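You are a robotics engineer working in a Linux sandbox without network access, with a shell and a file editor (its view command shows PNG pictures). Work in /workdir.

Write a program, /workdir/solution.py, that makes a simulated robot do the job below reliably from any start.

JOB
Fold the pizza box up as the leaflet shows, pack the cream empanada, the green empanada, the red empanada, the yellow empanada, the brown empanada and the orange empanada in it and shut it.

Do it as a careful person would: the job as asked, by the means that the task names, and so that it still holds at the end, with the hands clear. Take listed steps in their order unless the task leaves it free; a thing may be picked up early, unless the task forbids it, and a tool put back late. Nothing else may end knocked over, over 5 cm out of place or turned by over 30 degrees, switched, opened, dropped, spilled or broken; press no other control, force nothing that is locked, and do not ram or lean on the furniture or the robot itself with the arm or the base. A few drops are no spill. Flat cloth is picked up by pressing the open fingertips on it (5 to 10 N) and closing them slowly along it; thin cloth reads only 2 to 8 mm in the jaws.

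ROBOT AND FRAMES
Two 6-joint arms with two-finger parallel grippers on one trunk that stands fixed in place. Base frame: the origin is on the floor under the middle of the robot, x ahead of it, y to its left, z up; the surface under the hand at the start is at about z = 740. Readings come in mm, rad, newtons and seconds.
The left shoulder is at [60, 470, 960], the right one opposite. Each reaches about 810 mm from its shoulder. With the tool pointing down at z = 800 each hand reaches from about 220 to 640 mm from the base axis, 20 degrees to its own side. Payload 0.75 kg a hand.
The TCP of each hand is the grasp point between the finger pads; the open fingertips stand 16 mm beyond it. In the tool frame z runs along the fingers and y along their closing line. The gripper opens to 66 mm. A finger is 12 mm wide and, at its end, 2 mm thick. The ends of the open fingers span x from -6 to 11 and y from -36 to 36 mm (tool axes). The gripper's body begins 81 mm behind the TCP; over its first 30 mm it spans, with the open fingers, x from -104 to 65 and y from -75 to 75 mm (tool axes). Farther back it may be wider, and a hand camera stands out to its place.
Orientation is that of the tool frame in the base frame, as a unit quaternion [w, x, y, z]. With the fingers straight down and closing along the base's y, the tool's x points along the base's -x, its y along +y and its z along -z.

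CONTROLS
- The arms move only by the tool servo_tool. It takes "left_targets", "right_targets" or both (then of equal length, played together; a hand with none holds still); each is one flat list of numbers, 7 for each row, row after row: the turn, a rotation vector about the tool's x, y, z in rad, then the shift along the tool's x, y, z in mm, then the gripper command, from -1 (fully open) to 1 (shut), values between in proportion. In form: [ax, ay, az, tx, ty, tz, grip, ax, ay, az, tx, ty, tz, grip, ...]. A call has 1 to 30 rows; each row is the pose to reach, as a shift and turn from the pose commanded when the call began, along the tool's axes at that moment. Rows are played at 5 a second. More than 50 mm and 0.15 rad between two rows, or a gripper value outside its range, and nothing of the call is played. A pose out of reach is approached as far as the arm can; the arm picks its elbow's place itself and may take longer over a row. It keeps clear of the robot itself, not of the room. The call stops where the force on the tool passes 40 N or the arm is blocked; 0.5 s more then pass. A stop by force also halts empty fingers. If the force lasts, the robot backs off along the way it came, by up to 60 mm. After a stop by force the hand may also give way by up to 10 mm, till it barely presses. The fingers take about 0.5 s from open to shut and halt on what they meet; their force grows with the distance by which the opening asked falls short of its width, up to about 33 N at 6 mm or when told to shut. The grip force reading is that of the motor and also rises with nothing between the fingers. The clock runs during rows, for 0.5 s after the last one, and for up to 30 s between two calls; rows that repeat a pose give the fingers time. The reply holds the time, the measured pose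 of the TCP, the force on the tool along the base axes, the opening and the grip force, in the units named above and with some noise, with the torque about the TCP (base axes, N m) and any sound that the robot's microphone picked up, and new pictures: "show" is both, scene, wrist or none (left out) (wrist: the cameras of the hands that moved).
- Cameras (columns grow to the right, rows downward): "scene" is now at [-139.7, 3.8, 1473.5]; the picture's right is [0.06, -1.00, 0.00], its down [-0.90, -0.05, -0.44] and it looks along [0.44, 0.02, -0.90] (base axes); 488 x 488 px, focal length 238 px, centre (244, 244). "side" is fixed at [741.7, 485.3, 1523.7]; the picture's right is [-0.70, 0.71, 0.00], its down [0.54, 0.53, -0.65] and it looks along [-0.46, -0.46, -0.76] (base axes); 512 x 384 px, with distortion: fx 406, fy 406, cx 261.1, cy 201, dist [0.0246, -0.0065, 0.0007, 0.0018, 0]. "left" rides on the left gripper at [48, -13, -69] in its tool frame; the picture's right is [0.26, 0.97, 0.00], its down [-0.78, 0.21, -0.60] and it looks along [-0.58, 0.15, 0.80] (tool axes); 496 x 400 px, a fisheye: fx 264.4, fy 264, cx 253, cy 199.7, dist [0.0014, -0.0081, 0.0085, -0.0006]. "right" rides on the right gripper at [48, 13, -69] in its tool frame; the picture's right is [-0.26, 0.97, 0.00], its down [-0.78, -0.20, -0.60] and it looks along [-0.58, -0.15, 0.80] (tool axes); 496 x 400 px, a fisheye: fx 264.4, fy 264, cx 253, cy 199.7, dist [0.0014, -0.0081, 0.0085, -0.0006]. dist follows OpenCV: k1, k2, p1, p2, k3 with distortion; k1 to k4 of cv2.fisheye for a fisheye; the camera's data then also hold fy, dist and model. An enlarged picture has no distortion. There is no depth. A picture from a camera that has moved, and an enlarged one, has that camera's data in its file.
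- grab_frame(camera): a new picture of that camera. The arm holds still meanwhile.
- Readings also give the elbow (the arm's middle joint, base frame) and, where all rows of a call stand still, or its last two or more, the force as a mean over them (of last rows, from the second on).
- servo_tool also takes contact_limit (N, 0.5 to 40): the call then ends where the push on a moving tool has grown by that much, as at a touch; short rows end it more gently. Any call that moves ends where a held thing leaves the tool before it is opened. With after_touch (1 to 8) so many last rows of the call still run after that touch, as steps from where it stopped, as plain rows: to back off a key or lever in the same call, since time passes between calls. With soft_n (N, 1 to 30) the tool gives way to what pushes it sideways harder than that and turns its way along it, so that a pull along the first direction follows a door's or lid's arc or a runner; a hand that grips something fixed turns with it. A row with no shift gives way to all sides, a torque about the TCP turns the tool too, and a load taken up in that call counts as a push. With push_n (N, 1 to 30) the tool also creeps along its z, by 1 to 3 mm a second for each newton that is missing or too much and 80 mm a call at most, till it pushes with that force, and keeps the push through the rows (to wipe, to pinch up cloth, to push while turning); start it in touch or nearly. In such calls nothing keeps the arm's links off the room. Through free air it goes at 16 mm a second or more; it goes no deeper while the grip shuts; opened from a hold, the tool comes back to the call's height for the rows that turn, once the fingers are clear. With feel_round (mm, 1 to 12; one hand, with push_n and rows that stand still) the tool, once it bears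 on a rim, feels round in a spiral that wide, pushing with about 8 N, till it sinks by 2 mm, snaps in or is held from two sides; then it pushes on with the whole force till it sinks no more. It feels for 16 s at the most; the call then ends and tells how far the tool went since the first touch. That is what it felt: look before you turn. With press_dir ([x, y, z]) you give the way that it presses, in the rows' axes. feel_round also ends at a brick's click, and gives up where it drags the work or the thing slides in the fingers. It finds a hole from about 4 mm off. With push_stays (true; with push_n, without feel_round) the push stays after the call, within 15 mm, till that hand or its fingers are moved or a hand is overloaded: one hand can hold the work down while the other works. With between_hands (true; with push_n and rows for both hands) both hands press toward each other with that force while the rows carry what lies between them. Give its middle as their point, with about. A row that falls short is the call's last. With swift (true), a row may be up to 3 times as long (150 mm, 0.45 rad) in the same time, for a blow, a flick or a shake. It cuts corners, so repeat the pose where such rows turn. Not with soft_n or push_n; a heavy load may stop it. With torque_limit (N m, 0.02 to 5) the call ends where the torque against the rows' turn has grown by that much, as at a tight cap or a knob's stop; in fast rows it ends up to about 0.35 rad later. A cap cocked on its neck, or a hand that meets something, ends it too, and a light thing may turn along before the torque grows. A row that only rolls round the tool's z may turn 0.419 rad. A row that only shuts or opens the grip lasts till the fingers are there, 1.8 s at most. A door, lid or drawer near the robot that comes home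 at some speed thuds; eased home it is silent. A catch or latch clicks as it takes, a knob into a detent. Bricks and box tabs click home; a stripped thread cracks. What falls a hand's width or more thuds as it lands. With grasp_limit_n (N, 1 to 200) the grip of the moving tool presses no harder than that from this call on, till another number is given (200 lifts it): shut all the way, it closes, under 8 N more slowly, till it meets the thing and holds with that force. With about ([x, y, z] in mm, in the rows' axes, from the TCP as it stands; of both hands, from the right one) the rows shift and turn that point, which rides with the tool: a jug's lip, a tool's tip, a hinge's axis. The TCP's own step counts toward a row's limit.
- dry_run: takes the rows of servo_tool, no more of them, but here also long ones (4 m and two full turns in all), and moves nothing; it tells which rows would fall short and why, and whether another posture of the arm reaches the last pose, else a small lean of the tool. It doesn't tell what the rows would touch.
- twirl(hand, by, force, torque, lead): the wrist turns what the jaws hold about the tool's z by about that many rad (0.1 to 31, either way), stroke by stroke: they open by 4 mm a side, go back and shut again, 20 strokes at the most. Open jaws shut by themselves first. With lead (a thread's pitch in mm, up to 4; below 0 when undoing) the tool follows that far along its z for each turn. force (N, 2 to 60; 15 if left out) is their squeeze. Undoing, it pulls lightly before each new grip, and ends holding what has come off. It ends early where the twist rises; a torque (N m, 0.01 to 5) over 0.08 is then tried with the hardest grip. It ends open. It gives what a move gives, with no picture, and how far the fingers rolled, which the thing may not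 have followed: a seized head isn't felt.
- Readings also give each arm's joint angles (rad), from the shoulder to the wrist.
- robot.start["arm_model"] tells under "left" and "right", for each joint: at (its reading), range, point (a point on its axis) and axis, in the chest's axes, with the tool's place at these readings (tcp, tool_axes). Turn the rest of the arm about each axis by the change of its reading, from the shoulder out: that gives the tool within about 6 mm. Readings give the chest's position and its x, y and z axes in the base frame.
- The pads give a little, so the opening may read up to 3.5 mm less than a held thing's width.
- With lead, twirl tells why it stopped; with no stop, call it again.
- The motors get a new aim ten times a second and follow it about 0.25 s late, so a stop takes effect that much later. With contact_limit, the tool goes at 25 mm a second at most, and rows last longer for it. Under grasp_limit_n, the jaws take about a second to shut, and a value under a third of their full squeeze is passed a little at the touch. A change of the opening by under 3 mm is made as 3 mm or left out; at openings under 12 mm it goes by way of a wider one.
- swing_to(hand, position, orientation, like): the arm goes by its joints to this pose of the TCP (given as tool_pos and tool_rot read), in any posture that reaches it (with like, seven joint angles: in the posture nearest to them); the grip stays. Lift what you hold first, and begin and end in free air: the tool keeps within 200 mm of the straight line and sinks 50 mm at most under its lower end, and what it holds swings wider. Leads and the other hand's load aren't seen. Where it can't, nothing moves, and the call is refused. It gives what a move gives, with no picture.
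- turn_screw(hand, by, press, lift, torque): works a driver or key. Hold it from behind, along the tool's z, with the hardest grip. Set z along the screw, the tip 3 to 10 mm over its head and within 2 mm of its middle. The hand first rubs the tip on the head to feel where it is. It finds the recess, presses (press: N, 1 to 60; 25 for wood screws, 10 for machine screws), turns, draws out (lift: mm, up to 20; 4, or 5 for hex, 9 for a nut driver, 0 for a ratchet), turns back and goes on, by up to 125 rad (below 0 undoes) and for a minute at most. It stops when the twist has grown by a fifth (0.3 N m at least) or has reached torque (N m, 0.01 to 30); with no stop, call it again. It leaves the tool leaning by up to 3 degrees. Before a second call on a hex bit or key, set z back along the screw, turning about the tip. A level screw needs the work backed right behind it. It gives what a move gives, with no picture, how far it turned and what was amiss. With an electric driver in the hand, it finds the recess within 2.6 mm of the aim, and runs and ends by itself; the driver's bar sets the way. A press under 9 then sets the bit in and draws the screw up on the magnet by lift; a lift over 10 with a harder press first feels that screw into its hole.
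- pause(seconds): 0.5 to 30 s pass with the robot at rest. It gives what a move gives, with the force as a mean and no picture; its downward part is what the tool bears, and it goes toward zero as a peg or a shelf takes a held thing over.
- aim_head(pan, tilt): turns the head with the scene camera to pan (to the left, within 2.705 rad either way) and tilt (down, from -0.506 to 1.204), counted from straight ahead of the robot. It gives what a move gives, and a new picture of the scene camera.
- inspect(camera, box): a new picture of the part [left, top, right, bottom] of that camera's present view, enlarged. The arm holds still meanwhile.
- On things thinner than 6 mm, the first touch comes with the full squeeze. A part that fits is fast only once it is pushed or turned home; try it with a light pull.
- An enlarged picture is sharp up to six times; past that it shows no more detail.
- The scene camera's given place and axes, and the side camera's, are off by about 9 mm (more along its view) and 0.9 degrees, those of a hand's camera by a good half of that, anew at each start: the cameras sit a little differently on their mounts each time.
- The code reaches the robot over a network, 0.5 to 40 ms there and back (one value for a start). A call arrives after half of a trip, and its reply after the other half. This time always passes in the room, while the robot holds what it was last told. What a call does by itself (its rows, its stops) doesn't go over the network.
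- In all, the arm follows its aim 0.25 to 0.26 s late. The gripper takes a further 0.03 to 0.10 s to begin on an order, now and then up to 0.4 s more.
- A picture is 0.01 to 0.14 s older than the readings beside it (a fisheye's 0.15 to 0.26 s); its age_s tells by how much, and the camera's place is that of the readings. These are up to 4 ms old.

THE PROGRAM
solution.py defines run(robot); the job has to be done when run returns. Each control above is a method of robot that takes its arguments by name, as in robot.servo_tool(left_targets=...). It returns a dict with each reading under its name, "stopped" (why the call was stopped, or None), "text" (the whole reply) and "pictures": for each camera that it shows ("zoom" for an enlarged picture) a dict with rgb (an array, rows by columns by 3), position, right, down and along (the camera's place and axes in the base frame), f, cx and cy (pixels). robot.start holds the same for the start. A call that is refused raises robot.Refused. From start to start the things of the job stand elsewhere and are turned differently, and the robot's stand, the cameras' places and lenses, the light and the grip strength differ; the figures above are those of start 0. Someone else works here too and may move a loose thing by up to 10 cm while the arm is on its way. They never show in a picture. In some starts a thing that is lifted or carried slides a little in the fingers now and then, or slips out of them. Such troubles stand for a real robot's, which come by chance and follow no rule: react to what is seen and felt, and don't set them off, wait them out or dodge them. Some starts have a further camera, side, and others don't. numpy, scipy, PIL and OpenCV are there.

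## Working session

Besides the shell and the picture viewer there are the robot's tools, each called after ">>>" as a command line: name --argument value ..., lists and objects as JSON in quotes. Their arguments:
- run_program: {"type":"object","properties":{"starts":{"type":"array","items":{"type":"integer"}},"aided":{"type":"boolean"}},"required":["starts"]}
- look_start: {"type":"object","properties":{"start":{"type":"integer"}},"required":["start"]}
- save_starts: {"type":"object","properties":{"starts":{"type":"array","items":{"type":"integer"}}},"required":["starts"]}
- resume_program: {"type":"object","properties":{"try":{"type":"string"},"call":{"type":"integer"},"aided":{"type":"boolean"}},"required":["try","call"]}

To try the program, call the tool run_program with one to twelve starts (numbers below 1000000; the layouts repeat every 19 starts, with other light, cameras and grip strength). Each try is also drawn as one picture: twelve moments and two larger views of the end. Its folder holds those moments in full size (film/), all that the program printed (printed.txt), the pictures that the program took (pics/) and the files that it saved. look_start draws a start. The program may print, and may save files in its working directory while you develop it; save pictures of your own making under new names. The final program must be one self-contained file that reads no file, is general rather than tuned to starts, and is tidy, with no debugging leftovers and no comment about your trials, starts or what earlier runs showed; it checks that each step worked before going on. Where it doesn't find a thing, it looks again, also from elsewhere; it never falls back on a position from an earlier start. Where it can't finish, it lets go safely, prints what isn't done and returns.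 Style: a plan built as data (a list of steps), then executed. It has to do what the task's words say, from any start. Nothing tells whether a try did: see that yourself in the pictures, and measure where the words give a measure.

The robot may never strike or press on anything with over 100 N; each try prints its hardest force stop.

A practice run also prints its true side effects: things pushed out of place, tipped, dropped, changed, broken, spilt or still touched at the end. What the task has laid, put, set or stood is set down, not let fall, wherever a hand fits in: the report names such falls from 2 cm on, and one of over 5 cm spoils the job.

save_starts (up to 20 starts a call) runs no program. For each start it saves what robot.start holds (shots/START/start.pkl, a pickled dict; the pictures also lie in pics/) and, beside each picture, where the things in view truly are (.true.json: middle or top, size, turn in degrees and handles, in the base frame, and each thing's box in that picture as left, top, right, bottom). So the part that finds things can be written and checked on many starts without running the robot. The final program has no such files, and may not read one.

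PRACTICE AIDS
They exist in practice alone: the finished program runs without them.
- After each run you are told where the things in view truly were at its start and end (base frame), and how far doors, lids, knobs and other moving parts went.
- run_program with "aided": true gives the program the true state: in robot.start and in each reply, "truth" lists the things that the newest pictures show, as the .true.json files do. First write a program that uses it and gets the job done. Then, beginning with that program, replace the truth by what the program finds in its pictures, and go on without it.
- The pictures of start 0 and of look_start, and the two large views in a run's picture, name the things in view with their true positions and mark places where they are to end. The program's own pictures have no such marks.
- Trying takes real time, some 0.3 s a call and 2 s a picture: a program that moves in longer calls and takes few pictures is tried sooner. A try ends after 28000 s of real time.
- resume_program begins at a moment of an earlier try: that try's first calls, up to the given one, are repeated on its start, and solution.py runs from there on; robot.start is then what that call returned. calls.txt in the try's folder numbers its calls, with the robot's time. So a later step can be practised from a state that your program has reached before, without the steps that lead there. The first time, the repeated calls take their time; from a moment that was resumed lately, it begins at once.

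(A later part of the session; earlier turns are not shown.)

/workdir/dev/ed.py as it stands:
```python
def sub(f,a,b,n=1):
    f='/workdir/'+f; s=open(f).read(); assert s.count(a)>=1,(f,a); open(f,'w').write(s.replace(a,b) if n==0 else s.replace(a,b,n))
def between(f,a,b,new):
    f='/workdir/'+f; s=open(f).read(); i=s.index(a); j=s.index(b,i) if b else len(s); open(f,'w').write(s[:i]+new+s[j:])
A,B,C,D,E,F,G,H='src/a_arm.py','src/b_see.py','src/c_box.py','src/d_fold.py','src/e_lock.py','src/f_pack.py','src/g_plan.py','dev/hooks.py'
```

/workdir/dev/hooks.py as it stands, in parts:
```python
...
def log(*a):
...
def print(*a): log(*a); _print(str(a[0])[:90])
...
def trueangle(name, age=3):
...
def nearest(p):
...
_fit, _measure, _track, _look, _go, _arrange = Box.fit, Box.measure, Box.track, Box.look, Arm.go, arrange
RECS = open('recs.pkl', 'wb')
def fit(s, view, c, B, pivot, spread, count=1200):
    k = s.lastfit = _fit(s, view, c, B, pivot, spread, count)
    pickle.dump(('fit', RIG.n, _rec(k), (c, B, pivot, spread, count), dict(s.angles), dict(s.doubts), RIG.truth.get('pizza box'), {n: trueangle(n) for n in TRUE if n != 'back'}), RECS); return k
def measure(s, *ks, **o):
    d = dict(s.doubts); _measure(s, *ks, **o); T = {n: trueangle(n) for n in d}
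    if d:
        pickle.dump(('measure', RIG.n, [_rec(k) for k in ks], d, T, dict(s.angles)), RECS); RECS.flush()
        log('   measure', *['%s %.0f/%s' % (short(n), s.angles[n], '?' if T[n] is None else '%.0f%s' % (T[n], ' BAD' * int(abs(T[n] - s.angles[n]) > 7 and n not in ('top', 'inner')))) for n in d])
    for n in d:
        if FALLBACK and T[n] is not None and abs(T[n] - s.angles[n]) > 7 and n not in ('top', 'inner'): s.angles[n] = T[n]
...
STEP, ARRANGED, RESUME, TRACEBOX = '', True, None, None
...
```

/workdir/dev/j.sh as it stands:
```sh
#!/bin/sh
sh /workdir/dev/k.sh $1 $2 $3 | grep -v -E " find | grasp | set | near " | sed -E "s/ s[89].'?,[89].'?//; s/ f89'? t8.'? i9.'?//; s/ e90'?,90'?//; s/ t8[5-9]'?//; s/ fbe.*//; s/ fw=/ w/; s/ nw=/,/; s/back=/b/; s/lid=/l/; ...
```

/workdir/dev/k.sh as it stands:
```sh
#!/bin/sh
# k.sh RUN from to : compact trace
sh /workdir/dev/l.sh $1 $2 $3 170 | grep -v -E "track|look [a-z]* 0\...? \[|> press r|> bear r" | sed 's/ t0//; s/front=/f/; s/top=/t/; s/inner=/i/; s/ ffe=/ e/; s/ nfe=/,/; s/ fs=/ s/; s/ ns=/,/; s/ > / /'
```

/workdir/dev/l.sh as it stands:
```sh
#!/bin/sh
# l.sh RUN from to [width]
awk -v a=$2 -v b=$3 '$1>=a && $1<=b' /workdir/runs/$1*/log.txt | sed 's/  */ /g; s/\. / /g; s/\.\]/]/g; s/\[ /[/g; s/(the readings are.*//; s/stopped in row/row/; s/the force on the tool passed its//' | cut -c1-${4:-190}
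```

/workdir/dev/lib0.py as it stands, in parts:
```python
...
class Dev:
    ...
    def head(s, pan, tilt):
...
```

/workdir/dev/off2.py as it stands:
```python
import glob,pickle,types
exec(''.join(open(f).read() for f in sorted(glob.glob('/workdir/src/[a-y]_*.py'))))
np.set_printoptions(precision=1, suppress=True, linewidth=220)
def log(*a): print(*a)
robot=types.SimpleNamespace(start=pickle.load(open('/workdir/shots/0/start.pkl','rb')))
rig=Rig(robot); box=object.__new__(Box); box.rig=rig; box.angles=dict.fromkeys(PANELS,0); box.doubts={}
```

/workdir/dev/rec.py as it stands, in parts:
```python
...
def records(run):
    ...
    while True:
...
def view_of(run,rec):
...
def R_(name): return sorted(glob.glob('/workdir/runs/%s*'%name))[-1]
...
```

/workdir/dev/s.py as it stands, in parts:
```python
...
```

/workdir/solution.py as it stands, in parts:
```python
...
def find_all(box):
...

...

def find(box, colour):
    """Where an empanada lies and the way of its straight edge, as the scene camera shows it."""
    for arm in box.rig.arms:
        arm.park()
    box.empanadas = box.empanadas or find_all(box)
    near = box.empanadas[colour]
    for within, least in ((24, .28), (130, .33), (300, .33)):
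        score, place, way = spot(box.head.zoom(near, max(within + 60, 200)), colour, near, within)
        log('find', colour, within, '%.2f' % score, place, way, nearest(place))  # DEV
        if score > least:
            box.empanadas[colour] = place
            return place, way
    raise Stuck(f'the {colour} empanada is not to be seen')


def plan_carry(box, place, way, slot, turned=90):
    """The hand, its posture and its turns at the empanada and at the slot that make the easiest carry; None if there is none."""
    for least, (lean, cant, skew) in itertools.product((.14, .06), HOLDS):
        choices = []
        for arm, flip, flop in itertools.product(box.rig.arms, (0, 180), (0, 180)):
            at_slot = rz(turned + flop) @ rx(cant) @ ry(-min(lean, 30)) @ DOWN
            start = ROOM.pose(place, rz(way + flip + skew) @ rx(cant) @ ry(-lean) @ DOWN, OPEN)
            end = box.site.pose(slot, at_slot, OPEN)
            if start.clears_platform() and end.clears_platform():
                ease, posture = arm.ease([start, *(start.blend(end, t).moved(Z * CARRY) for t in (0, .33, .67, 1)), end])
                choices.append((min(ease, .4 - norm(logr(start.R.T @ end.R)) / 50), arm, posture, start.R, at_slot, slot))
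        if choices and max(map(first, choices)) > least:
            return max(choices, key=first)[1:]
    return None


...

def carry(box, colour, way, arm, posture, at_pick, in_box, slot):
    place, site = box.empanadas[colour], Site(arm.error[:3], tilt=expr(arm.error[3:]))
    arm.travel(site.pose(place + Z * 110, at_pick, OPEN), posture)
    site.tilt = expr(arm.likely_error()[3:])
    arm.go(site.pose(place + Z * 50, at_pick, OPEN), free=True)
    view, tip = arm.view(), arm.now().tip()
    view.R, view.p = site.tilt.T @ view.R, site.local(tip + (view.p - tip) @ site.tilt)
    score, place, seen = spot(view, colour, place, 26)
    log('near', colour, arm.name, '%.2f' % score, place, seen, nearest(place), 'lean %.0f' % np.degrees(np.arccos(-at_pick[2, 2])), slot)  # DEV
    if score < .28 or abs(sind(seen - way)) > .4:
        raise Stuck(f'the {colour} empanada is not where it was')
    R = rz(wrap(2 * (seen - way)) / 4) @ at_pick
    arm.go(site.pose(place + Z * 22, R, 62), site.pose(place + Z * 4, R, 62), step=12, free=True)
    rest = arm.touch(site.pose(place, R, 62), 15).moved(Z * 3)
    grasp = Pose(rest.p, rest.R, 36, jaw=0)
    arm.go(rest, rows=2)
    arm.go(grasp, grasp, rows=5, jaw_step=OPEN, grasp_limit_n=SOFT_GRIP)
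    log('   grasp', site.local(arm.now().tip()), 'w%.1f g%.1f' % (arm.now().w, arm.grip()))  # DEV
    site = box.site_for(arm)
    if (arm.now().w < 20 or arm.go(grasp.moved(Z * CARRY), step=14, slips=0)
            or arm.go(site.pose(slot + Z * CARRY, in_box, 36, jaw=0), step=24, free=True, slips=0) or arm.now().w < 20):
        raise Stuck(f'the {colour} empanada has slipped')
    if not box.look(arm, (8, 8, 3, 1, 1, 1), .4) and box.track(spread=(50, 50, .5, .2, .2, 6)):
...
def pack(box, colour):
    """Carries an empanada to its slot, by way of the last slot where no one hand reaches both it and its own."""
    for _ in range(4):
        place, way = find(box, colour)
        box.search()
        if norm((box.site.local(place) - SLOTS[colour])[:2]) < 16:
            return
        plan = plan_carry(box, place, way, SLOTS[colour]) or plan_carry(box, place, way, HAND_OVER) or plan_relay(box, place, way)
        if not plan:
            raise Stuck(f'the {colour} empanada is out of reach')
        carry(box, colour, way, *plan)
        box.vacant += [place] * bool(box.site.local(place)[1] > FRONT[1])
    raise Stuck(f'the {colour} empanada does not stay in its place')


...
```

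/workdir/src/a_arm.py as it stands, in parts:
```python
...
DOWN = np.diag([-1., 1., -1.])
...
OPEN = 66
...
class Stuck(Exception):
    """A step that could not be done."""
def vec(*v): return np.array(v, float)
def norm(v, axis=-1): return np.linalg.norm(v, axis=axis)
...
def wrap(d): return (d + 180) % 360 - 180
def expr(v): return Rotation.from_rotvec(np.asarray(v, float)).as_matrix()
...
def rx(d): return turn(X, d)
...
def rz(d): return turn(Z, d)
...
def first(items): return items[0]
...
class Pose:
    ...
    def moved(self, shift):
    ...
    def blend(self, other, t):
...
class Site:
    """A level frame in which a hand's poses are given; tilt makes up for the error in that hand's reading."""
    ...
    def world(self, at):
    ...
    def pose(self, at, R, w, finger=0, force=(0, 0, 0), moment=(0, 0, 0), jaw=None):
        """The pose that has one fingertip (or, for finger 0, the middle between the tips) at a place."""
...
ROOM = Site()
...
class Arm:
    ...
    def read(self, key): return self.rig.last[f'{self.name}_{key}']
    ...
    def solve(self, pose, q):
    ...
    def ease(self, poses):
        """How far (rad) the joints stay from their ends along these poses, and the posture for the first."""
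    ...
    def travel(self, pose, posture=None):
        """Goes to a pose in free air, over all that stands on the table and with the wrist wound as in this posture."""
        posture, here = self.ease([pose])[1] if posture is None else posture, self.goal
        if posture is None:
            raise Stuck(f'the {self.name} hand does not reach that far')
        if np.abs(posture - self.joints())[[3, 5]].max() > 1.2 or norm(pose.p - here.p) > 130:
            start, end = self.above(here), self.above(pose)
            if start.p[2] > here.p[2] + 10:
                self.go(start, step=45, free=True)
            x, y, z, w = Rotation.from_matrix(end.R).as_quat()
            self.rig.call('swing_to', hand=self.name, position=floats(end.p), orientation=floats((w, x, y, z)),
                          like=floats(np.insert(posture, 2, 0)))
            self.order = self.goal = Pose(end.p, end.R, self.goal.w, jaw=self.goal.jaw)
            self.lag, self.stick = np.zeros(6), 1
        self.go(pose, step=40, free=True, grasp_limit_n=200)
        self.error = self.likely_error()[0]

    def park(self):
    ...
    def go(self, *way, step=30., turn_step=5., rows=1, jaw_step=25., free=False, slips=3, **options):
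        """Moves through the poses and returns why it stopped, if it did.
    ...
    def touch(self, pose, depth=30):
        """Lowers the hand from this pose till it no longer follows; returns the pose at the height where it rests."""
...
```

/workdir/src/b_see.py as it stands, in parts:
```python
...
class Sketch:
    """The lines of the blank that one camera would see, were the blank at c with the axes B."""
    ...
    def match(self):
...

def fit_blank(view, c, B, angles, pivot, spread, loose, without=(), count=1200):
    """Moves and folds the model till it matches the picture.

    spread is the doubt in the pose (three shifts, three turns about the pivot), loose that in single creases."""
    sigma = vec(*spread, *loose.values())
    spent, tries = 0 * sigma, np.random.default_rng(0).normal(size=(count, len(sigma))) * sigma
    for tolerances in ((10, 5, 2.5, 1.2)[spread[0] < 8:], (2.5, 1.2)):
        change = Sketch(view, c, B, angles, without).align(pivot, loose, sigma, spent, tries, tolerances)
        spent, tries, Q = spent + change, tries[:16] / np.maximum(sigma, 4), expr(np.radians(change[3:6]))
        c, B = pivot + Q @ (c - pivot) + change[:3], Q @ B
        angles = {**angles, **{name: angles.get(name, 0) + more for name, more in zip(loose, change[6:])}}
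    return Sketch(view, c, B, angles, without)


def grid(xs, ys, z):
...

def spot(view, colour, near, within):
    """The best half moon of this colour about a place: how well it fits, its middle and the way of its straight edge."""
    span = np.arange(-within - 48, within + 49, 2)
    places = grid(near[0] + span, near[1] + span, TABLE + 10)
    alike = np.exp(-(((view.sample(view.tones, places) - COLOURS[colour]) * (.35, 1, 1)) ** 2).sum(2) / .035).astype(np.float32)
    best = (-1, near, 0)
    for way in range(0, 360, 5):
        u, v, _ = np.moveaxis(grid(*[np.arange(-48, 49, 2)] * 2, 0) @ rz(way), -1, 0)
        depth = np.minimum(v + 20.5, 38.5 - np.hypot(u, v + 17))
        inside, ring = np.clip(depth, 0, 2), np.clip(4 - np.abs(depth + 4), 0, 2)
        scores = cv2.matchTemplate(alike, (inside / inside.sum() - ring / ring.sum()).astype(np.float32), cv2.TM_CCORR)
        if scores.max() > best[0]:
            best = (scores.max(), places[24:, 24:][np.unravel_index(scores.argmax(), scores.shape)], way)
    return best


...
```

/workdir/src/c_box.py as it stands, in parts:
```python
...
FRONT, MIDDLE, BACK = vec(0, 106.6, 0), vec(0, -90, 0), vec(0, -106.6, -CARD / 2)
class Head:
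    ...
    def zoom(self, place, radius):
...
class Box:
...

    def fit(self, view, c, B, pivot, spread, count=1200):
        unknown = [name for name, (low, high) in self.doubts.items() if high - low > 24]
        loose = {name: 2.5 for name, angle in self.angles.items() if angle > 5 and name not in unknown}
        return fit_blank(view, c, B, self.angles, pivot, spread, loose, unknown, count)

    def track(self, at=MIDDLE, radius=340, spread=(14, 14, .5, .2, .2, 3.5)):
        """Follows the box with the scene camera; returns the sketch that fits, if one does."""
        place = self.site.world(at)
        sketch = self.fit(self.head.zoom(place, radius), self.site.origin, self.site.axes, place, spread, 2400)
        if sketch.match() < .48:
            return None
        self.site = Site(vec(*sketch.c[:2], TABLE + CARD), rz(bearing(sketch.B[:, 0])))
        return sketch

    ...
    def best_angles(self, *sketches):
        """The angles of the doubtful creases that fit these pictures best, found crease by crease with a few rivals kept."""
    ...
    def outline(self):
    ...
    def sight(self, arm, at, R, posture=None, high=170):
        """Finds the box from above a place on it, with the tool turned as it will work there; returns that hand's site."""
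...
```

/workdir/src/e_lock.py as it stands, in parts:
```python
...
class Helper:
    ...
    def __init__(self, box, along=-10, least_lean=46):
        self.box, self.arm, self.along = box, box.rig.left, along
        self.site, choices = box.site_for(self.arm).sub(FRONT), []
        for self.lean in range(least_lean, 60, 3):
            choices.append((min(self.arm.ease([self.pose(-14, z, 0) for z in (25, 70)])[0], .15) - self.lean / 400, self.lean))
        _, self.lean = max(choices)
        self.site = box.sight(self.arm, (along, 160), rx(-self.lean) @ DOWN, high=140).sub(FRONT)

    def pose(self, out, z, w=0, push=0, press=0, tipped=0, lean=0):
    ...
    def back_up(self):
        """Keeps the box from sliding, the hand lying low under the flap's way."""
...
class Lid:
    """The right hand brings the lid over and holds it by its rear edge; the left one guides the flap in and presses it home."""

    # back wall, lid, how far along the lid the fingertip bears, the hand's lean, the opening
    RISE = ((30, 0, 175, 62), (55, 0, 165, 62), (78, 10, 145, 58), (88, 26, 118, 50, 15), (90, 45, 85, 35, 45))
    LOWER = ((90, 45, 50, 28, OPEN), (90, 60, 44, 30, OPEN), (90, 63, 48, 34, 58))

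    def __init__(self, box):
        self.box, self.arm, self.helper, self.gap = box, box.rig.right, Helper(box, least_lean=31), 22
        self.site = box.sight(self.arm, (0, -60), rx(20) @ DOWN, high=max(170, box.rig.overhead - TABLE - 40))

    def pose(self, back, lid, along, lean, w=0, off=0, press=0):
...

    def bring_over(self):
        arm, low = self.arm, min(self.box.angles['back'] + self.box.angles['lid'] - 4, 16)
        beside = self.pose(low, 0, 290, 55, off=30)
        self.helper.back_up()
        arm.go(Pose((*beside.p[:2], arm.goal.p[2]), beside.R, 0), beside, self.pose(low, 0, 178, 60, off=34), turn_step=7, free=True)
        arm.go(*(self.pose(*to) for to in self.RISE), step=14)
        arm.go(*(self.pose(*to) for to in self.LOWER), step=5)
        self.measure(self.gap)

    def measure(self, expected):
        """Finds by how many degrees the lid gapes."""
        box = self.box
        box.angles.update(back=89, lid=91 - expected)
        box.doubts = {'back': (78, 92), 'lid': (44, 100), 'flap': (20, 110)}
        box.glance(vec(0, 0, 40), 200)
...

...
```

```bash
cd /workdir; cat > tmp/e.py <<'EOF'
exec(open('dev/ed.py').read())
sub(B,"""def spot(view, colour, near, within):""",'''def half_moon(points, way):
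    """How deep these points, counted from an empanada's middle, lie within its outline."""
    u, v, _ = np.moveaxis(points @ rz(way), -1, 0)
    return np.minimum(v + 20.5, 38.5 - np.hypot(u, v + 17))


def spot(view, colour, near, within):''')
sub(B,"""        u, v, _ = np.moveaxis(grid(*[np.arange(-48, 49, 2)] * 2, 0) @ rz(way), -1, 0)
        depth = np.minimum(v + 20.5, 38.5 - np.hypot(u, v + 17))
""","""        depth = half_moon(grid(*[np.arange(-48, 49, 2)] * 2, 0), way)
""")
between(F,"def find(box, colour):","def plan_carry",'''def find(box, colour):
    """Where an empanada lies, the way of its straight edge and the fingers' room beside it, as the scene camera shows it."""
    for arm in box.rig.arms:
        arm.park()
    box.empanadas = box.empanadas or find_all(box)
    near = box.empanadas[colour]
    for within, least in ((24, .28), (130, .33), (300, .33)):
        view = box.head.zoom(near, max(within + 60, 200))
        score, place, way = spot(view, colour, near, within)
        log('find', colour, within, '%.2f' % score, place, way, nearest(place))  # DEV
        if score > least:
            box.empanadas[colour] = place
            return place, way, finger_room(box, view, colour, way)
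    raise Stuck(f'the {colour} empanada is not to be seen')


def finger_room(box, view, colour, way):
    """How far to either side of an empanada's middle the fingertips best come down, clear of it and of its neighbours."""
    place, reach = box.empanadas[colour], np.arange(23, 32)
    others = [spot(view, name, at, 20)[1:] for name, at in box.empanadas.items() if name != colour and norm(at - place) < 110]
    sides = []
    for e in (-1, 1):
        tips = place + grid((-9, 0, 9), e * reach, 0) @ rz(way).T
        sides.append(e * reach[np.min([reach - 17, *(-half_moon(tips - at, its).max(0) for at, its in others)], 0).argmax()])
    return sides


''')
between(F,"def carry(box, colour, way, arm","    view, tip = arm.view()",'''def carry(box, colour, way, sides, arm, posture, at_pick, in_box, slot):
    place, w = box.empanadas[colour], sides[1] - sides[0]
    arm.travel(ROOM.pose(place + Z * 110, at_pick, OPEN), posture)
    site = Site(arm.error[:3], tilt=expr(arm.error[3:]))
    arm.go(site.pose(place + Z * 50, at_pick, OPEN), free=True)
''')
sub(F,"if score < .28 or abs(sind","if score < .18 or abs(sind")
sub(F,"""    R = rz(wrap(2 * (seen - way)) / 4) @ at_pick
    arm.go(site.pose(place + Z * 22, R, 62), site.pose(place + Z * 4, R, 62), step=12, free=True)
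    rest = arm.touch(site.pose(place, R, 62), 15).moved(Z * 3)
""","""    R, place = rz(wrap(2 * (seen - way)) / 4) @ at_pick, place + rz(way) @ Y * np.mean(sides)
    arm.go(site.pose(place + Z * 22, R, w), site.pose(place + Z * 4, R, w), step=12, free=True)
    rest = arm.touch(site.pose(place, R, w), 15).moved(Z * 3)
""")
sub(F,"place, way = find(box, colour)","place, way, sides = find(box, colour)")
sub(F,"carry(box, colour, way, *plan)","carry(box, colour, way, sides, *plan)")
EOF
python3 tmp/e.py; for r in 39 40 41 44 48 51 38; do echo "== $r"; a=$(grep "STEP roll the front" runs/138_start$r/log.txt | head -1 | cut -d' ' -f1); b=$(grep "STEP tuck the far" runs/138_start$r/log.txt | head -1| cut -d' ' -f1); sh dev/k.sh 138_start$r $a $b | grep -E "heard|bear l|squeeze|let_go|limit" | cut -c1-110; done
```

```text
== 39
656 bear l [-56 -15 47] w0 g24 F[2 -2 17] q0.3 [374 -220 9] f90 t60 i120 e90,90 s88,88 
658 bear l [-56 -15 47] w0 g24 F[2 -2 27] q0.3 [374 -220 9] f90 t60 i119 e90,90 s88,88 
660 bear l [-56 -15 47] w0 g24 F[0 -0 31] q0.3 [374 -220 9] f90 t61 i119 e90,90 s88,88 
662 squeeze r [63 -6 12] w13 g1 F[-3 -3 0] [373 -219 9] f89 t71 i104 e90,90 s88,88 
664 bear l [-56 -15 46] w0 g24 F[0 4 26] [373 -219 9] f90 t70 i104 e90,90 s88,88 
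666 bear l [-57 -15 47] w0 g24 F[-0 6 32] q0.3 [373 -219 9] f90 t69 i105 e90,90 s88,88 
668 bear l [-57 -15 46] w0 g24 F[-1 6 33] [373 -219 9] f90 t69 i105 e90,91 s88,88 
669 ! heard: click, click
670 squeeze r [62 -3 10] w8 g31 F[-5 -2 1] [373 -220 8] f90 t80 i100 e90,90 s89,89 
676 let_go r [66 -75 127] w66 g0 F[4 4 -1] [373 -220 8] f90 t82 i98 e90,90 s89,89 
== 40
605 bear l [-57 -15 42] w0 g22 F[0 2 23] [351 -226 -4] f90 t60 i119 e90,90 s88,88 
607 bear l [-57 -16 41] w0 g21 F[0 1 28] [351 -226 -4] f90 t66 i114 e90,90 s88,88 
609 bear l [-57 -16 40] w0 g22 F[0 0 30] [351 -226 -4] f90 t72 i108 e90,90 s88,88 
610 ! heard: click, click
611 bear l [-57 -16 39] w0 g21 F[1 2 32] [351 -226 -4] f90 t80 i100 e90,90 s89,89 
617 let_go r [65 -71 126] w66 g0 F[4 4 -1] [351 -226 -4] f90 t89 i92 e90,90 s89,89 
== 41
657 bear l [-61 -17 41] w0 g20 F[-1 10 27] [372 -231 0] f90 t61 i119 e90,90 s88,88 
659 bear l [-61 -17 41] w0 g20 F[-3 6 29] [372 -231 0] f90 t63 i117 e90,90 s88,88 
661 bear l [-61 -17 41] w0 g20 F[-2 5 30] [372 -231 0] f90 t66 i113 e90,90 s88,88 
663 bear l [-62 -17 41] w0 g20 F[-3 8 32] [372 -231 0] f90 t67 i113 e90,90 s88,88 
665 squeeze r [60 -2 8] w12 g0 F[-4 -5 1] [372 -231 0] f90 t69 i108 e90,90 s88,88 
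667 bear l [-61 -17 41] w0 g20 F[-2 8 28] [372 -231 0] f91 t69 i108 e90,90 s88,88 
669 bear l [-61 -17 41] w0 g20 F[-2 12 34] [372 -232 0] f91 t69 i108 e90,90 s88,88 
671 squeeze r [60 0 6] w9 g20 F[-5 -3 6] [373 -231 0] f90 t74 i106 e90,90 s89,89 
673 bear l [-61 -18 40] w0 g20 F[-1 6 27] [373 -231 0] f90 t75 i105 e90,90 s89,89 
675 bear l [-61 -18 40] w0 g19 F[-2 10 33] [373 -231 0] f90 t76 i105 e90,90 s89,89 
676 ! heard: click, click
677 squeeze r [62 -3 1] w13 g0 F[-5 -5 3] [372 -232 0] f90 t84 i96 e90,90 s89,89 
683 let_go r [64 -72 130] w66 g0 F[6 4 -1] [372 -232 0] f90 t89 i92 e90,90 s89,89 
== 44
669 bear l [-56 -15 42] w0 g19 F[3 -0 27] [394 -245 8] f90 t60 i119 e90,90 s88,88 
671 bear l [-56 -15 42] w0 g19 F[1 2 27] [394 -245 8] f90 t61 i119 e90,90 s88,88 
673 bear l [-56 -15 42] w0 g20 F[-0 4 31] [393 -245 8] f90 t62 i118 e90,90 s88,88 
675 squeeze r [62 -7 9] w14 g0 F[-4 -4 2] [393 -245 8] f90 t70 i107 e90,90 s88,88 
677 bear l [-56 -15 41] w0 g20 F[1 2 26] [393 -245 8] f90 t70 i107 e90,90 s88,88 
679 bear l [-56 -15 41] w0 g19 F[-3 10 32] [393 -245 8] f90 t70 i107 e90,90 s88,88 
681 bear l [-56 -15 41] w0 g20 F[-0 5 33] [393 -245 8] f90 t70 i107 e90,90 s88,88 
682 ! heard: click, click
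683 squeeze r [63 -3 7] w8 g24 F[-6 -2 2] [393 -245 8] f90 t81 i99 e90,90 s89,89 
689 let_go r [66 -74 129] w66 g0 F[5 5 -1] [393 -245 8] f90 t84 i96 e90,90 s89,89 
== 48
663 bear l [-61 -16 45] w0 g22 F[0 1 24] q0.3 [362 -242 10] f90 t60 i119 e90,90 s88,88 
665 bear l [-61 -16 45] w0 g22 F[-2 4 29] q0.3 [362 -241 10] f90 t61 i119 e90,90 s88,88 
667 bear l [-60 -16 44] w0 g23 F[-2 6 32] q0.3 [362 -241 10] f90 t61 i118 e90,90 s88,88 
669 squeeze r [61 -5 12] w12 g7 F[-5 -3 4] [362 -242 10] f90 t70 i105 e90,90 s88,88 
671 bear l [-61 -16 44] w0 g23 F[-0 3 26] q0.3 [362 -242 10] f90 t69 i106 e90,90 s88,88 
673 bear l [-60 -17 44] w0 g22 F[-1 4 34] q0.3 [362 -242 10] f90 t69 i106 e90,91 s88,88 
674 ! heard: click, click
675 squeeze r [61 -2 10] w8 g27 F[-5 -3 5] [362 -242 10] f90 t80 i100 e90,90 s89,89 
681 let_go r [62 -74 126] w66 g0 F[3 4 -0] [362 -242 10] f90 t81 i100 e90,90 s89,89 
== 51
639 bear l [-58 -16 46] w0 g25 F[1 2 24] [343 -221 2] f90 t60 i120 e90,90 s88,88 
641 bear l [-58 -16 46] w0 g25 F[0 3 31] [343 -221 2] f90 t60 i119 e90,90 s88,88 
643 squeeze r [61 -6 6] w12 g0 F[-4 -5 2] [343 -221 2] f90 t70 i106 e90,90 s88,88 
645 bear l [-59 -16 45] w0 g25 F[2 1 24] [343 -221 2] f90 t70 i106 e90,90 s88,88 
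647 bear l [-59 -16 45] w0 g25 F[2 3 30] [343 -221 2] f90 t70 i106 e90,90 s88,88 
649 bear l [-59 -16 45] w0 g25 F[1 2 35] [343 -221 2] f90 t70 i106 e90,90 s88,88 
650 ! heard: click, click
651 squeeze r [62 -3 4] w8 g31 F[-4 -4 4] [342 -220 2] f90 t80 i100 e90,90 s89,89 
657 let_go r [64 -70 126] w66 g0 F[4 4 -1] [342 -220 2] f90 t86 i94 e90,90 s89,89 
== 38
771 bear l [-55 -16 45] w0 g19 F[1 2 25] [389 -240 10] f90 t61 i119 e90,90 s88,88 
773 bear l [-55 -16 45] w0 g19 F[0 2 27] [389 -240 10] f90 t62 i117 e90,90 s88,88 
775 bear l [-55 -16 45] w0 g18 F[-0 1 31] [389 -240 10] f90 t64 i116 e90,90 s88,88 
777 squeeze r [62 -5 9] w13 g0 F[-3 -4 1] [389 -240 10] f90 t70 i106 e90,90 s88,88 
779 bear l [-55 -16 45] w0 g18 F[2 3 25] [389 -240 10] f90 t70 i106 e90,90 s88,88 
781 bear l [-55 -16 44] w0 g18 F[-2 5 33] [389 -240 10] f90 t70 i107 e90,90 s88,88 
782 ! heard: click, click
783 squeeze r [63 -2 7] w8 g26 F[-5 -5 5] [388 -240 10] f90 t80 i100 e90,90 s89,89 
789 let_go r [64 -71 127] w66 g0 F[5 4 -0] [388 -240 10] f90 t86 i93 e90,90 s89,89 
```

```bash
cd /workdir; for r in 41 44; do echo "== $r"; a=$(grep "STEP shut" runs/138_start$r/log.txt | head -1 | cut -d' ' -f1); sh dev/j.sh 138_start$r $a $((a+52)) | cut -c1-120; done
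```

```text
== 41
1073 STEP shut the lid sim 1562 real 2550 [367 -38 3] w92,89 f61 b20
1085 back_up l [-9 3 28] w0 g17 F[-2 4 2] [367 -47 3] b20' f61' w92',89' 
1087 bring_over r [-2 -439 27] w0 g20 F[1 0 2] [367 -47 3] b20 f61 w91,89' 
1090 bring_over r [4 -156 109] w45 g0 F[-3 -4 3] [368 -47 3] b90 l47 f61' w91,89' 
1092 bring_over r [3 -176 69] w59 g0 F[-0 -2 4] [368 -47 3] b90 l65 f61 w91',89' 
1093 measure back 90/90 lid 66/65 flap 58/61
1095 hold_at r [3 -165 67] w59 g1 F[-0 -1 6] [368 -47 3] b90 l65' f61 w91',89' 
1096 measure back 90/90 lid 68/65 flap 59/61
1098 tuck l [-12 18 97] w0 g18 F[-3 2 -0] [368 -47 3] b90 l67 f61 w91',89' 
1100 tuck l [-7 -18 64] w0 g18 F[-3 5 2] [368 -47 3] b90 l70 f108 w91',89' 
1101 measure back 90/90 lid 72/70 flap 103/108
1103 tuck l [-8 -18 47] w0 g18 F[2 0 3] [367 -47 3] b90 l70' f111 w91',89' 
1108 measure back 88/87 lid 82/? flap 95/106 BAD
1110 tuck l [-11 38 62] w0 g18 F[3 -4 -2] [364 -51 4] b87 l94 f86 w91',89' 
1111 measure back 90/87 lid 92/94 flap 67/86 BAD
1113 press_home l [-9 -28 90] w0 g18 F[-4 3 0] [364 -51 4] b87 l94 f86 w91',89' 
1115 press_home l [-10 -27 43] w0 g17 F[2 1 7] [364 -51 4] b88 l94' f85 w91',89' 
1117 press_home l [-10 -29 57] w0 g18 F[-0 0 -3] [364 -51 4] b88 l94' f85 w91',89' 
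1119 leave r [-1 -191 94] w58 g0 F[3 2 -3] [364 -52 4] b88 l94 f85 w91',89' 
1121 leave r [-3 -291 196] w58 g0 F[-1 -1 -2] [364 -52 4] b88 l94 f85 w91',88 
1123 leave l [-30 80 178] w0 g18 F[2 -3 -2] [364 -52 4] b88 l94' f85 w91',88' 
1124 measure back 88/88 lid 92/94 flap 85/85
== 44
1164 STEP shut the lid sim 1671 real 2702 [310 -124 13] w92,92 f54 b26
1176 back_up l [-10 3 29] w0 g19 F[-1 4 2] [311 -128 13] t83 b26' f54' w92',92' 
1178 bring_over r [-0 -437 29] w0 g18 F[0 -2 1] [311 -129 13] t83 b25 f54 w92',92 
1181 bring_over r [3 -156 107] w46 g0 F[-3 -3 2] [311 -129 13] t83 b90 l48 f54' w92',92' 
1183 bring_over r [2 -176 69] w58 g0 F[1 -0 4] [311 -129 13] t83 b90 l48' f54 w92',92' 
1184 measure back 90/90 lid 70/48 BAD flap 51/54
1186 hold_at r [2 -172 61] w59 g1 F[-2 -4 11] [311 -129 13] t83 b91 l48' f54 w92',92' 
1187 TROUBLE the box is not where it was
1189 withdraw r [4 -217 125] w66 g0 F[-1 1 -3] [311 -129 13] t83 b58 l48 f54' w92,92' 
1191 withdraw l [-10 73 72] w14 g0 F[2 -3 -2] [312 -133 13] t83 b60 l49 f54' w92,92 
1191 STEP shut the lid 1 sim 1718 real 2802 [312 -133 13] w92,92 f54 b60 l49
1198 measure back 53/55 lid 40/43 flap 59/54
1204 measure back 56/? lid 36/? flap 65/?
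1211 ! left hand out of reach, approached as far as the arm can: row 3 (row 3: the arm can't take that pose from this po
1212 back_up l [-36 51 106] w17 g0 F[-1 -0 1] q0.1 [312 -133 13] t83 b49 l43 f54 w92',92 STOP
1214 bring_over r [4 -448 27] w0 g19 F[1 -8 14] [312 -133 13] t83 b50 l43' f54' w92',92' 
```

```bash
cd /workdir; sh dev/j.sh 138_start44 1212 1262 | cut -c1-125; a=$(grep "STEP shut" runs/138_start51/log.txt | head -1 | cut -d' ' -f1); sh dev/j.sh 138_start51 $((a+20)) $((a+72)) | cut -c1-120
```

```text
1212 back_up l [-36 51 106] w17 g0 F[-1 -0 1] q0.1 [312 -133 13] t83 b49 l43 f54 w92',92 STOP
1214 bring_over r [4 -448 27] w0 g19 F[1 -8 14] [312 -133 13] t83 b50 l43' f54' w92',92' 
1217 bring_over r [1 -148 116] w46 g2 F[-2 -6 12] [311 -104 13] t83 b72 l58 f54' w92',91 
1219 bring_over r [-6 -164 68] w58 g0 F[2 -0 4] [311 -104 13] t83 b86 l65 f54 w92',91' 
1220 measure back 89/86 lid 64/65 flap 54/54
1222 hold_at r [-13 -191 63] w58 g1 F[1 1 6] [311 -104 13] t83 b86 l65' f54 w92',91' 
1223 measure back 90/86 lid 76/65 BAD flap 54/54
1225 hold_at r [-13 -191 61] w58 g2 F[0 2 6] [311 -104 13] t83 b86 l65' f54 w92',91' 
1226 TROUBLE the box is not where it was
1228 withdraw r [-15 -227 124] w66 g0 F[-1 0 -2] [307 -102 13] t83 b52 l49 f54' w92',90 
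1230 withdraw l [-47 84 154] w31 g0 F[1 -3 -2] q0.2 [307 -102 13] t83 b52 l49 f54 w91,90 
1230 STEP shut the lid 2 sim 1771 real 2905 [307 -102 13] w91,90 f54 b52 l49
1236 measure back 54/52 lid 48/49 flap 53/54
1242 measure back 55/? lid 46/? flap 56/54
1250 back_up l [-10 4 27] w0 g19 F[-2 4 2] [308 -103 13] t83 b52' l49' f54 w91',90 
1252 bring_over r [-1 -442 26] w0 g20 F[2 -6 11] [308 -104 13] t83 b51 l49' f54' w91',90' 
1254 ! row 2 (right hand):  limit at 54 N 
1255 bring_over r [19 -162 151] w45 g0 F[1 -1 2] [322 -95 16] t83 b67 l59 f54 w89,88 STOP
1256 ! row 16 (right hand):  limit at 50 N 
1257 bring_over r [22 -180 115] w63 g0 F[1 -0 2] [322 -96 16] t83 b72 l58 f54' w89',88' STOP
1258 measure back 90/72 BAD lid 45/58 BAD flap 34/54 BAD
1260 hold_at r [8 -173 109] w66 g0 F[0 -3 9] [322 -96 16] t83 b72 l58 f54' w89',88' 
1261 measure back 79/72 lid 52/58 flap 52/?
1192 measure back 90/91 lid 68/46 BAD flap 45/51
1194 hold_at r [3 -169 59] w58 g2 F[-1 0 4] [338 -184 8] b90 l46' f51 w95',92' 
1195 TROUBLE the box is not where it was
1197 withdraw r [6 -209 128] w66 g0 F[-0 -0 -3] [338 -184 8] b60 l48 f51' w95,92' 
1199 withdraw l [-10 72 71] w14 g0 F[1 -4 -3] [339 -190 8] b62 l49 f51' w95,92' 
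1199 STEP shut the lid 1 sim 1705 real 2797 [339 -190 8] w95,92 f51 b62 l49
1206 measure back 52/48 lid 38/41 flap 56/51
1212 measure back 52/? lid 38/? flap 54/?
1220 back_up l [-10 -0 28] w0 g25 F[-2 4 2] [340 -196 8] b48' l41' f51 w95',92' 
1222 bring_over r [-4 -436 29] w0 g26 F[4 -2 -3] [340 -197 8] b48 l41' f51' w95',92' 
1224 ! row 1 (right hand):  limit at 59 N 
1225 bring_over r [8 -159 130] w41 g0 F[1 1 -2] [342 -196 9] b74 l57 f51' w94,92' STOP
1227 bring_over r [1 -172 72] w58 g0 F[1 -0 2] [342 -196 8] b87 l57' f51 w94',92' 
1228 measure back 88/87 lid 68/57 BAD flap 47/51
1230 hold_at r [-2 -165 63] w58 g1 F[0 1 4] [342 -196 8] b86 l57' f51 w94',92' 
1231 measure back 84/86 lid 84/? flap 49/51
1233 hold_at r [-2 -169 69] w58 g0 F[2 -1 -2] [342 -196 8] b87 l57' f51 w94',92' 
1234 measure back 88/87 lid 71/? flap 50/51
1236 tuck l [-10 19 101] w0 g25 F[-1 4 1] [342 -196 8] b87 l71 f51 w94',92' 
1238 tuck l [-9 -19 62] w0 g26 F[-3 7 1] [343 -200 8] b85 l76 f88 w94',92' 
1239 measure back 86/85 lid 76/76 flap 86/88
1241 tuck l [-9 -18 46] w0 g26 F[-3 7 2] [343 -201 8] b86 l76' f96 w94',92' 
```

```bash
cd /workdir; cat > tmp/e.py <<'EOF'
exec(open('dev/ed.py').read())
between(C,"    def fit(self, view, c, B, pivot, spread, count=1200):","        if sketch.match() < .48:",'''    def fit(self, view, c, B, pivot, spread, count, **guess):
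        """Fits the model to a picture, leaving out the panels whose angle is neither known nor guessed."""
        angles = {**self.angles, **guess}
        unknown = [name for name, (low, high) in self.doubts.items() if high - low > 24 and name not in guess]
        loose = {name: 2.5 for name, angle in angles.items() if angle > 5 and name not in unknown}
        return fit_blank(view, c, B, angles, pivot, spread, loose, unknown, count)

    def track(self, at=MIDDLE, radius=340, spread=(14, 14, .5, .2, .2, 3.5)):
        """Follows the box with the scene camera; returns the sketch that fits, if one does."""
        place = self.site.world(at)
        known = self.head.zoom(place, radius), self.site.origin, self.site.axes
        sketch = self.fit(*known, place, spread, 2400)
        if sketch.match() < .48 and self.doubts:
            sketch = self.fit(*known, place, spread, 2400, **self.best_angles(Sketch(*known, self.angles)))
''')
sub(B,"loose, without=(), count=1200):","loose, without, count):")
sub(H,"""def fit(s, view, c, B, pivot, spread, count=1200):
    k = s.lastfit = _fit(s, view, c, B, pivot, spread, count)""","""def fit(s, view, c, B, pivot, spread, count, **g):
    k = s.lastfit = _fit(s, view, c, B, pivot, spread, count, **g)""")
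sub(H,"T = {n: trueangle(n) for n in d}","T = {n: trueangle(n, 0 if 'shut' in STEP else 3) for n in d}")
EOF
python3 tmp/e.py; cat > tmp/t.py <<'EOF'
exec(open('/workdir/dev/rec.py').read())
for name in (39,40,41,44,48,51):
    run=R_('138_start%d'%name)
    for r in records(run):
        if r[0]=='fit' and r[5].get('lid')==(44,100):
            box.angles,box.doubts=r[4],r[5]; v=view_of(run,r[2]); c,B,piv,sp,n=r[3]
            k=box.fit(v,*r[3]); g=box.best_angles(Sketch(v,c,B,box.angles)); k2=box.fit(v,*r[3],**g); a,b=box.best_angles(k),box.best_angles(k2)
            T=vec(*r[6]['centre'][:2])
            print(name,r[1],'%.2f'%k.match(),np.round(k.c[:2]-T),'%.0f %.0f |'%(a['back'],a['lid']),'%.2f'%k2.match(),np.round(k2.c[:2]-T),'%.0f %.0f %.0f'%(b['back'],b['lid'],b['flap']),r[7]['lid'],r[7]['flap'])
EOF
python3 tmp/t.py | sed 's/\. / /g; s/  */ /g'
```

```text
39 1116 0.71 [-4 3.] 90 50 | 0.71 [-5 2.] 90 50 50 49.4 None
39 1119 0.71 [-4 3.] 90 62 | 0.75 [-4 2.] 91 62 50 49.4 None
39 1122 0.66 [-4 2.] 90 80 | 0.72 [-4 3.] 90 80 49 None 52.8
39 1125 0.71 [-4 3.] 90 70 | 0.75 [-4 2.] 91 68 49 None 52.8
39 1130 0.70 [-4 2.] 89 70 | 0.74 [-4 2.] 88 70 92 67.0 94.3
39 1137 0.71 [-4 2.] 86 74 | 0.76 [-4 3.] 84 76 84 None 87.0
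39 1140 0.68 [-4 -2.] 91 70 | 0.76 [-4 3.] 86 74 86 None 87.0
39 1145 0.67 [-4 -3.] 92 73 | 0.75 [-4 1.] 86 78 101 None 93.9
39 1148 0.62 [-4 1.] 90 88 | 0.66 [-4 2.] 90 88 29 None 32.1
39 1151 0.65 [-3 2.] 88 88 | 0.66 [-4 2.] 88 90 31 None 34.7
39 1154 0.65 [-3 1.] 88 84 | 0.70 [-4 2.] 88 84 39 None 41.4
39 1157 0.67 [-3 2.] 86 72 | 0.74 [-4 2.] 86 73 38 None 41.4
39 1162 0.69 [-3 2.] 86 76 | 0.75 [-3 5.] 82 80 84 72.8 86.5
39 1169 0.70 [-4 2.] 89 88 | 0.66 [-4 4.] 86 90 90 None 104.6
39 1172 0.68 [-4 2.] 90 92 | 0.64 [-4 3.] 88 93 86 93.6 86.3
39 1185 0.67 [-4 2.] 88 93 | 0.66 [-4 3.] 88 94 107 94.3 85.4
40 1099 0.66 [-1 -3.] 90 68 | 0.72 [-1 -3.] 90 68 49 48.6 52.5
40 1102 0.50 [-1 -3.] 92 76 | 0.74 [-1 -3.] 92 76 49 None 52.5
40 1105 0.62 [-1 -3.] 91 70 | 0.70 [-1 -4.] 92 69 50 None 52.5
40 1110 0.64 [-1 -3.] 90 70 | 0.73 [-1 -4.] 92 68 98 68.1 100.2
40 1117 0.66 [-1 -6.] 91 76 | 0.73 [-1 -6.] 92 74 97 None 98.7
40 1122 0.65 [-1 -6.] 92 84 | 0.71 [-1 -6.] 92 84 105 None 104.6
40 1125 0.68 [-0 -5.] 91 93 | 0.62 [-0 -4.] 90 94 91 94.3 84.9
40 1138 0.70 [-1 -4.] 91 92 | 0.63 [-1 -4.] 90 93 91 94.3 85.0
41 1093 0.64 [-0 -1.] 90 66 | 0.67 [-0 6.] 82 74 59 64.9 60.8
41 1096 0.64 [-0 -1.] 90 68 | 0.71 [-0 -2.] 91 66 59 64.9 60.8
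41 1101 0.64 [-0 -1.] 90 72 | 0.71 [-0 -2.] 91 70 103 70.3 108.5
41 1108 0.63 [ 1 -1.] 88 82 | 0.68 [1 1.] 87 84 95 None 106.1
41 1111 0.66 [ 0 -1.] 90 92 | 0.63 [0 0.] 87 94 67 94.2 85.6
41 1124 0.69 [-0 -1.] 88 92 | 0.66 [-0 -0.] 88 93 85 94.4 85.3
44 1184 0.58 [-0 1.] 90 70 | 0.66 [-1 1.] 88 72 49 48.0 54.0
44 1187 0.36 [ 3 -4.] 92 81 | 0.67 [-1 0.] 91 80 48 None 53.8
44 1220 0.52 [ 2 -2.] 89 64 | 0.65 [ 1 -3.] 90 62 52 64.9 54.0
44 1223 0.53 [ 2 -1.] 90 76 | 0.67 [ 1 -2.] 90 76 52 64.9 54.0
44 1226 0.43 [8 8.] 89 88 | 0.70 [ 0 -1.] 89 82 51 None 54.0
44 1258 0.63 [ 4 -13.] 90 97 | 0.41 [ 3 -14.] 81 52 40 57.7 54.0
44 1261 0.64 [ 1 -4.] 79 52 | 0.56 [ 1 -4.] 79 51 52 57.7 None
44 1264 0.66 [ 1 -4.] 80 52 | 0.68 [ 1 -3.] 79 53 56 57.7 None
44 1267 0.66 [ 1 -3.] 82 54 | 0.68 [ 1 -3.] 82 54 54 58.2 None
44 1300 0.57 [ 6 -12.] 85 44 | 0.34 [ 6 -21.] 83 48 37 58.9 54.0
44 1303 0.59 [ 4 -12.] 85 44 | 0.55 [ 3 -10.] 83 46 48 58.9 54.0
48 1119 0.73 [-7 -1.] 91 66 | 0.71 [-7 -1.] 92 65 41 45.7 None
48 1122 0.55 [-7 -1.] 91 80 | 0.70 [-7 -1.] 91 80 45 None 49.0
48 1125 0.72 [-7 -1.] 91 66 | 0.70 [-7 -1.] 91 65 43 None 49.0
48 1128 0.70 [-7 -1.] 91 70 | 0.70 [-7 -2.] 91 70 44 None 49.0
48 1133 0.70 [-7 -1.] 89 74 | 0.73 [-7 -1.] 89 74 98 70.5 100.3
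48 1138 0.64 [-7 -3.] 88 78 | 0.70 [-7 -2.] 86 80 95 None 97.7
48 1141 0.67 [-7 -2.] 88 80 | 0.71 [-7 -3.] 88 79 94 None 97.7
48 1146 0.68 [-7 -3.] 88 88 | 0.66 [-7 -2.] 88 87 96 None 106.0
48 1149 0.65 [-7 -2.] 89 92 | 0.64 [-7 -2.] 88 94 89 94.4 85.4
48 1162 0.66 [-7 -2.] 89 93 | 0.62 [-7 -1.] 88 94 89 94.4 85.4
51 1192 0.68 [-8 -2.] 90 68 | 0.70 [-8 -1.] 90 66 53 46.0 51.2
51 1195 0.41 [-9 5.] 83 86 | 0.67 [-8 -2.] 91 78 48 None 51.2
51 1228 0.74 [-7 -2.] 88 68 | 0.71 [-7 -1.] 84 72 35 57.0 51.3
51 1231 0.53 [-7 1.] 84 84 | 0.68 [-7 -2.] 87 82 49 None 51.3
51 1234 0.71 [-7 -1.] 88 71 | 0.70 [-7 -1.] 86 74 44 None 51.3
51 1239 0.71 [-7 -2.] 86 76 | 0.71 [-7 -1.] 85 76 85 75.6 88.5
51 1246 0.69 [-7 -2.] 87 80 | 0.70 [-7 -1.] 85 80 91 None 93.5
51 1251 0.66 [-7 -2.] 88 84 | 0.67 [-7 -1.] 87 84 95 None 100.0
51 1254 0.70 [-7 -2.] 90 89 | 0.63 [-7 -1.] 87 97 107 90.9 88.3
51 1267 0.74 [-7 -2.] 88 94 | 0.73 [-7 -2.] 88 94 98 94.4 85.2
```

```bash
cd /workdir; cat > tmp/e.py <<'EOF'
exec(open('dev/ed.py').read())
sub(E,"box.doubts = {'back': (78, 92), 'lid': (44, 100)","box.doubts = {'back': (68, 92), 'lid': (44, 100)")
between(E,"    RISE = (","    LOWER = (","""    RISE = ((30, 0, 175, 59), (55, 0, 165, 62), (78, 10, 145, 58), (88, 26, 118, 50, 15), (90, 45, 85, 35, 45))
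""")
between(E,"    def bring_over(self):","        arm.go(*(self.pose(*to) for to in self.LOWER)",'''    def bring_over(self):
        """A lid whose crease has given before is pushed close to that crease, so that the back wall stands up first."""
        arm, back, lid = self.arm, self.box.angles['back'], self.box.angles['lid']
        low = min(back + lid - 4, 16)
        beside, below, rise = (low, 0, 290, 53, 0, 30), (low, 0, 178, 57, 0, 34), self.RISE
        if lid > 20:
            beside, below, rise = (back, lid, 25, 40, 0, 60), (back, lid, 16, 40, 0, 14), ((72, 45, 16, 40), (90, 45, 18, 35, 0, 0, 4))
        self.helper.back_up()
        above = self.pose(*beside)
        arm.go(above.moved(Z * (arm.goal.p - above.p)), above, self.pose(*below), turn_step=7, free=True)
        arm.go(*(self.pose(*to) for to in rise), step=14)
''')
sub(E,"""        self.site = box.sight(self.arm, (along, 160), rx(-self.lean) @ DOWN, high=140).sub(FRONT)
""","""        way = self.pose(53, 140), self.pose(40, 90, lean=50), self.pose(4, 28, lean=50), self.pose(-14, 60), self.pose(40, 90)
        _, posture = self.arm.ease([a.blend(b, t) for a, b in zip(way, way[1:]) for t in (0, .25, .5, .75)])
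        self.site = box.sight(self.arm, (along, 160), rx(-self.lean) @ DOWN, posture, 140).sub(FRONT)
""")
sub(A,"""            x, y, z, w = Rotation.from_matrix(end.R).as_quat()
""","""            for t in (.25, .5, .75, 1):
                posture = self.solve(pose.blend(end, t), posture)[0]
            x, y, z, w = Rotation.from_matrix(end.R).as_quat()
""")
EOF
python3 tmp/e.py; python3 dev/s.py 138_start46; grep -E "STEP|arranged|track" runs/138_start46/log.txt | tail -42 | sed 's/  */ /g' | cut -c1-75 | awk '{printf "%s | ", $0}'; ls runs/138_start46/film | head -20
```

```text
138_start46  | fb@2 | dbcos@16 | lfbe@49 s18 | sfs@79 s29 | rfs@108 s29 f71!? f89 | lnfe@189 s10 s21 | sns@260 s37 | rns@289 s34 f65 f75 f79 f85 | tnfei@394 74 | tnbei@415 73 | tfbei@448 69 | tffei@468 67 | ciw@488 s13 s26 f74 | rfw@562 T<box could not be slid > | rfw1@646 T<box could not be slid > | rfw2@735 T<box could not be slid > | rfw3@822 T<box could not be slid > 913 END sim 1290 real 2269 [306 -291 13 t0] fs=85 ns=81 top=
677 track 0.59 [ 311. -301.] 16 err [-1.3 -2.5] -0.4 | 687 track 0.68 [ 310. -300.] 15 err [-1.8 -2.4] 0.4 | 689 track 0.58 [ 310. -300.] 15 err [-1.9 -2.4] 0.3 | 699 track 0.68 [ 310. -300.] 15 err [-2.2 -2.2] 0.3 | 701 track 0.59 [ 310. -300.] 15 err [-2. -2.3] 0.3 | 711 track 0.68 [ 309. -300.] 15 err [-1.8 -2.1] 0.2 | 713 track 0.59 [ 309. -300.] 15 err [-1.7 -2.3] 0.1 | 723 track 0.68 [ 308. -300.] 15 err [-1.7 -2. ] -0.2 | 725 track 0.61 [ 308. -300.] 15 err [-2. -2.2] -0.3 | 735 track 0.68 [ 307. -300.] 14 err [-1.6 -1.7] 0.4 | 735 STEP raise the front wall 2 sim 1060 real 1834 [309 -298 14 t0] fs=85 n | 738 track 0.70 [ 308. -300.] 14 err [-1.3 -1.7] 0.4 | 741 track 0.61 [ 307. -300.] 14 err [-1.7 -1.8] 0.4 | 751 track 0.68 [ 307. -299.] 14 err [-2.4 -2.4]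 0.2 | 753 track 0.61 [ 306. -299.] 14 err [-2.5 -2.5] 0.1 | 763 track 0.69 [ 306. -299.] 14 err [-2.1 -2.1] -0.1 | 765 track 0.62 [ 306. -299.] 14 err [-2.1 -2.2] -0.2 | 774 track 0.69 [ 306. -299.] 14 err [-2. -1.7] -0.2 | 776 track 0.60 [ 306. -299.] 14 err [-2.3 -1.7] -0.2 | 786 track 0.69 [ 306. -298.] 14 err [-2.3 -1.5] -0.4 | 788 track 0.59 [ 305. -299.] 14 err [-2.6 -1.5] -0.4 | 798 track 0.69 [ 305. -298.] 13 err [-1.8 -1.2] 0.3 | 800 track 0.60 [ 305. -298.] 13 err [-2.1 -1.4] 0.3 | 810 track 0.69 [ 305. -298.] 13 err [-2.1 -1.8] 0.3 | 812 track 0.60 [ 305. -298.] 13 err [-2.1 -1.9] 0.2 | 822 track 0.68 [ 304. -298.] 13 err [-2. -1.6] 0.1 | 822 STEP raise the front wall 3 sim 1167 real 2076 [306 -296 13 t0] fs=85 n | 825 track 0.70 [ 304. -298.] 13 err [-1.6 -1.6] 0.0 | 828 track 0.60 [ 304. -297.] 13 err [-1.8 -1.5] -0.1 | 838 track 0.68 [ 304. -297.] 13 err [-1.9 -2.2] -0.2 | 841 track 0.67 [ 304. -297.] 13 err [-2.2 -2.2] -0.2 | 849 track 0.64 [ 306. -295.] 13 err [-1.7 -1.7] 0.4 | 852 track 0.61 [ 306. -295.] 13 err [-2.3 -2.3] 0.4 | 862 track 0.69 [ 304. -295.] 13 err [-2.1 -2.1] -0.0 | 865 track 0.68 [ 304. -295.] 13 err [-1.9 -2.2] -0.1 | 873 track 0.64 [ 307. -291.] 14 err [-1.9 -0.9] 0.3 | 876 track 0.60 [ 307. -291.] 14 err [-1.7 -1.5] 0.2 | 886 track 0.67 [ 304. -293.] 13 err [-2.3 -1. ] -0.3 | 889 track 0.67 [ 304. -293.] 13 err [-2.3 -1.2] -0.3 | 897 track 0.64 [ 306. -291.] 13 err [-2.2 -1.2] 0.4 | 900 track 0.62 [ 306. -292.] 13 err [-2.2 -1.8] 0.3 | 910 track 0.67 [ 303. -292.] 13 err [-2.6 -1.2] -0.2 | 00_0s.png
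01_23s.png
02_74s.png
03_111s.png
04_184s.png
05_292s.png
06_456s.png
07_599s.png
08_743s.png
09_873s.png
10_1076s.png
11_1290s.png
```

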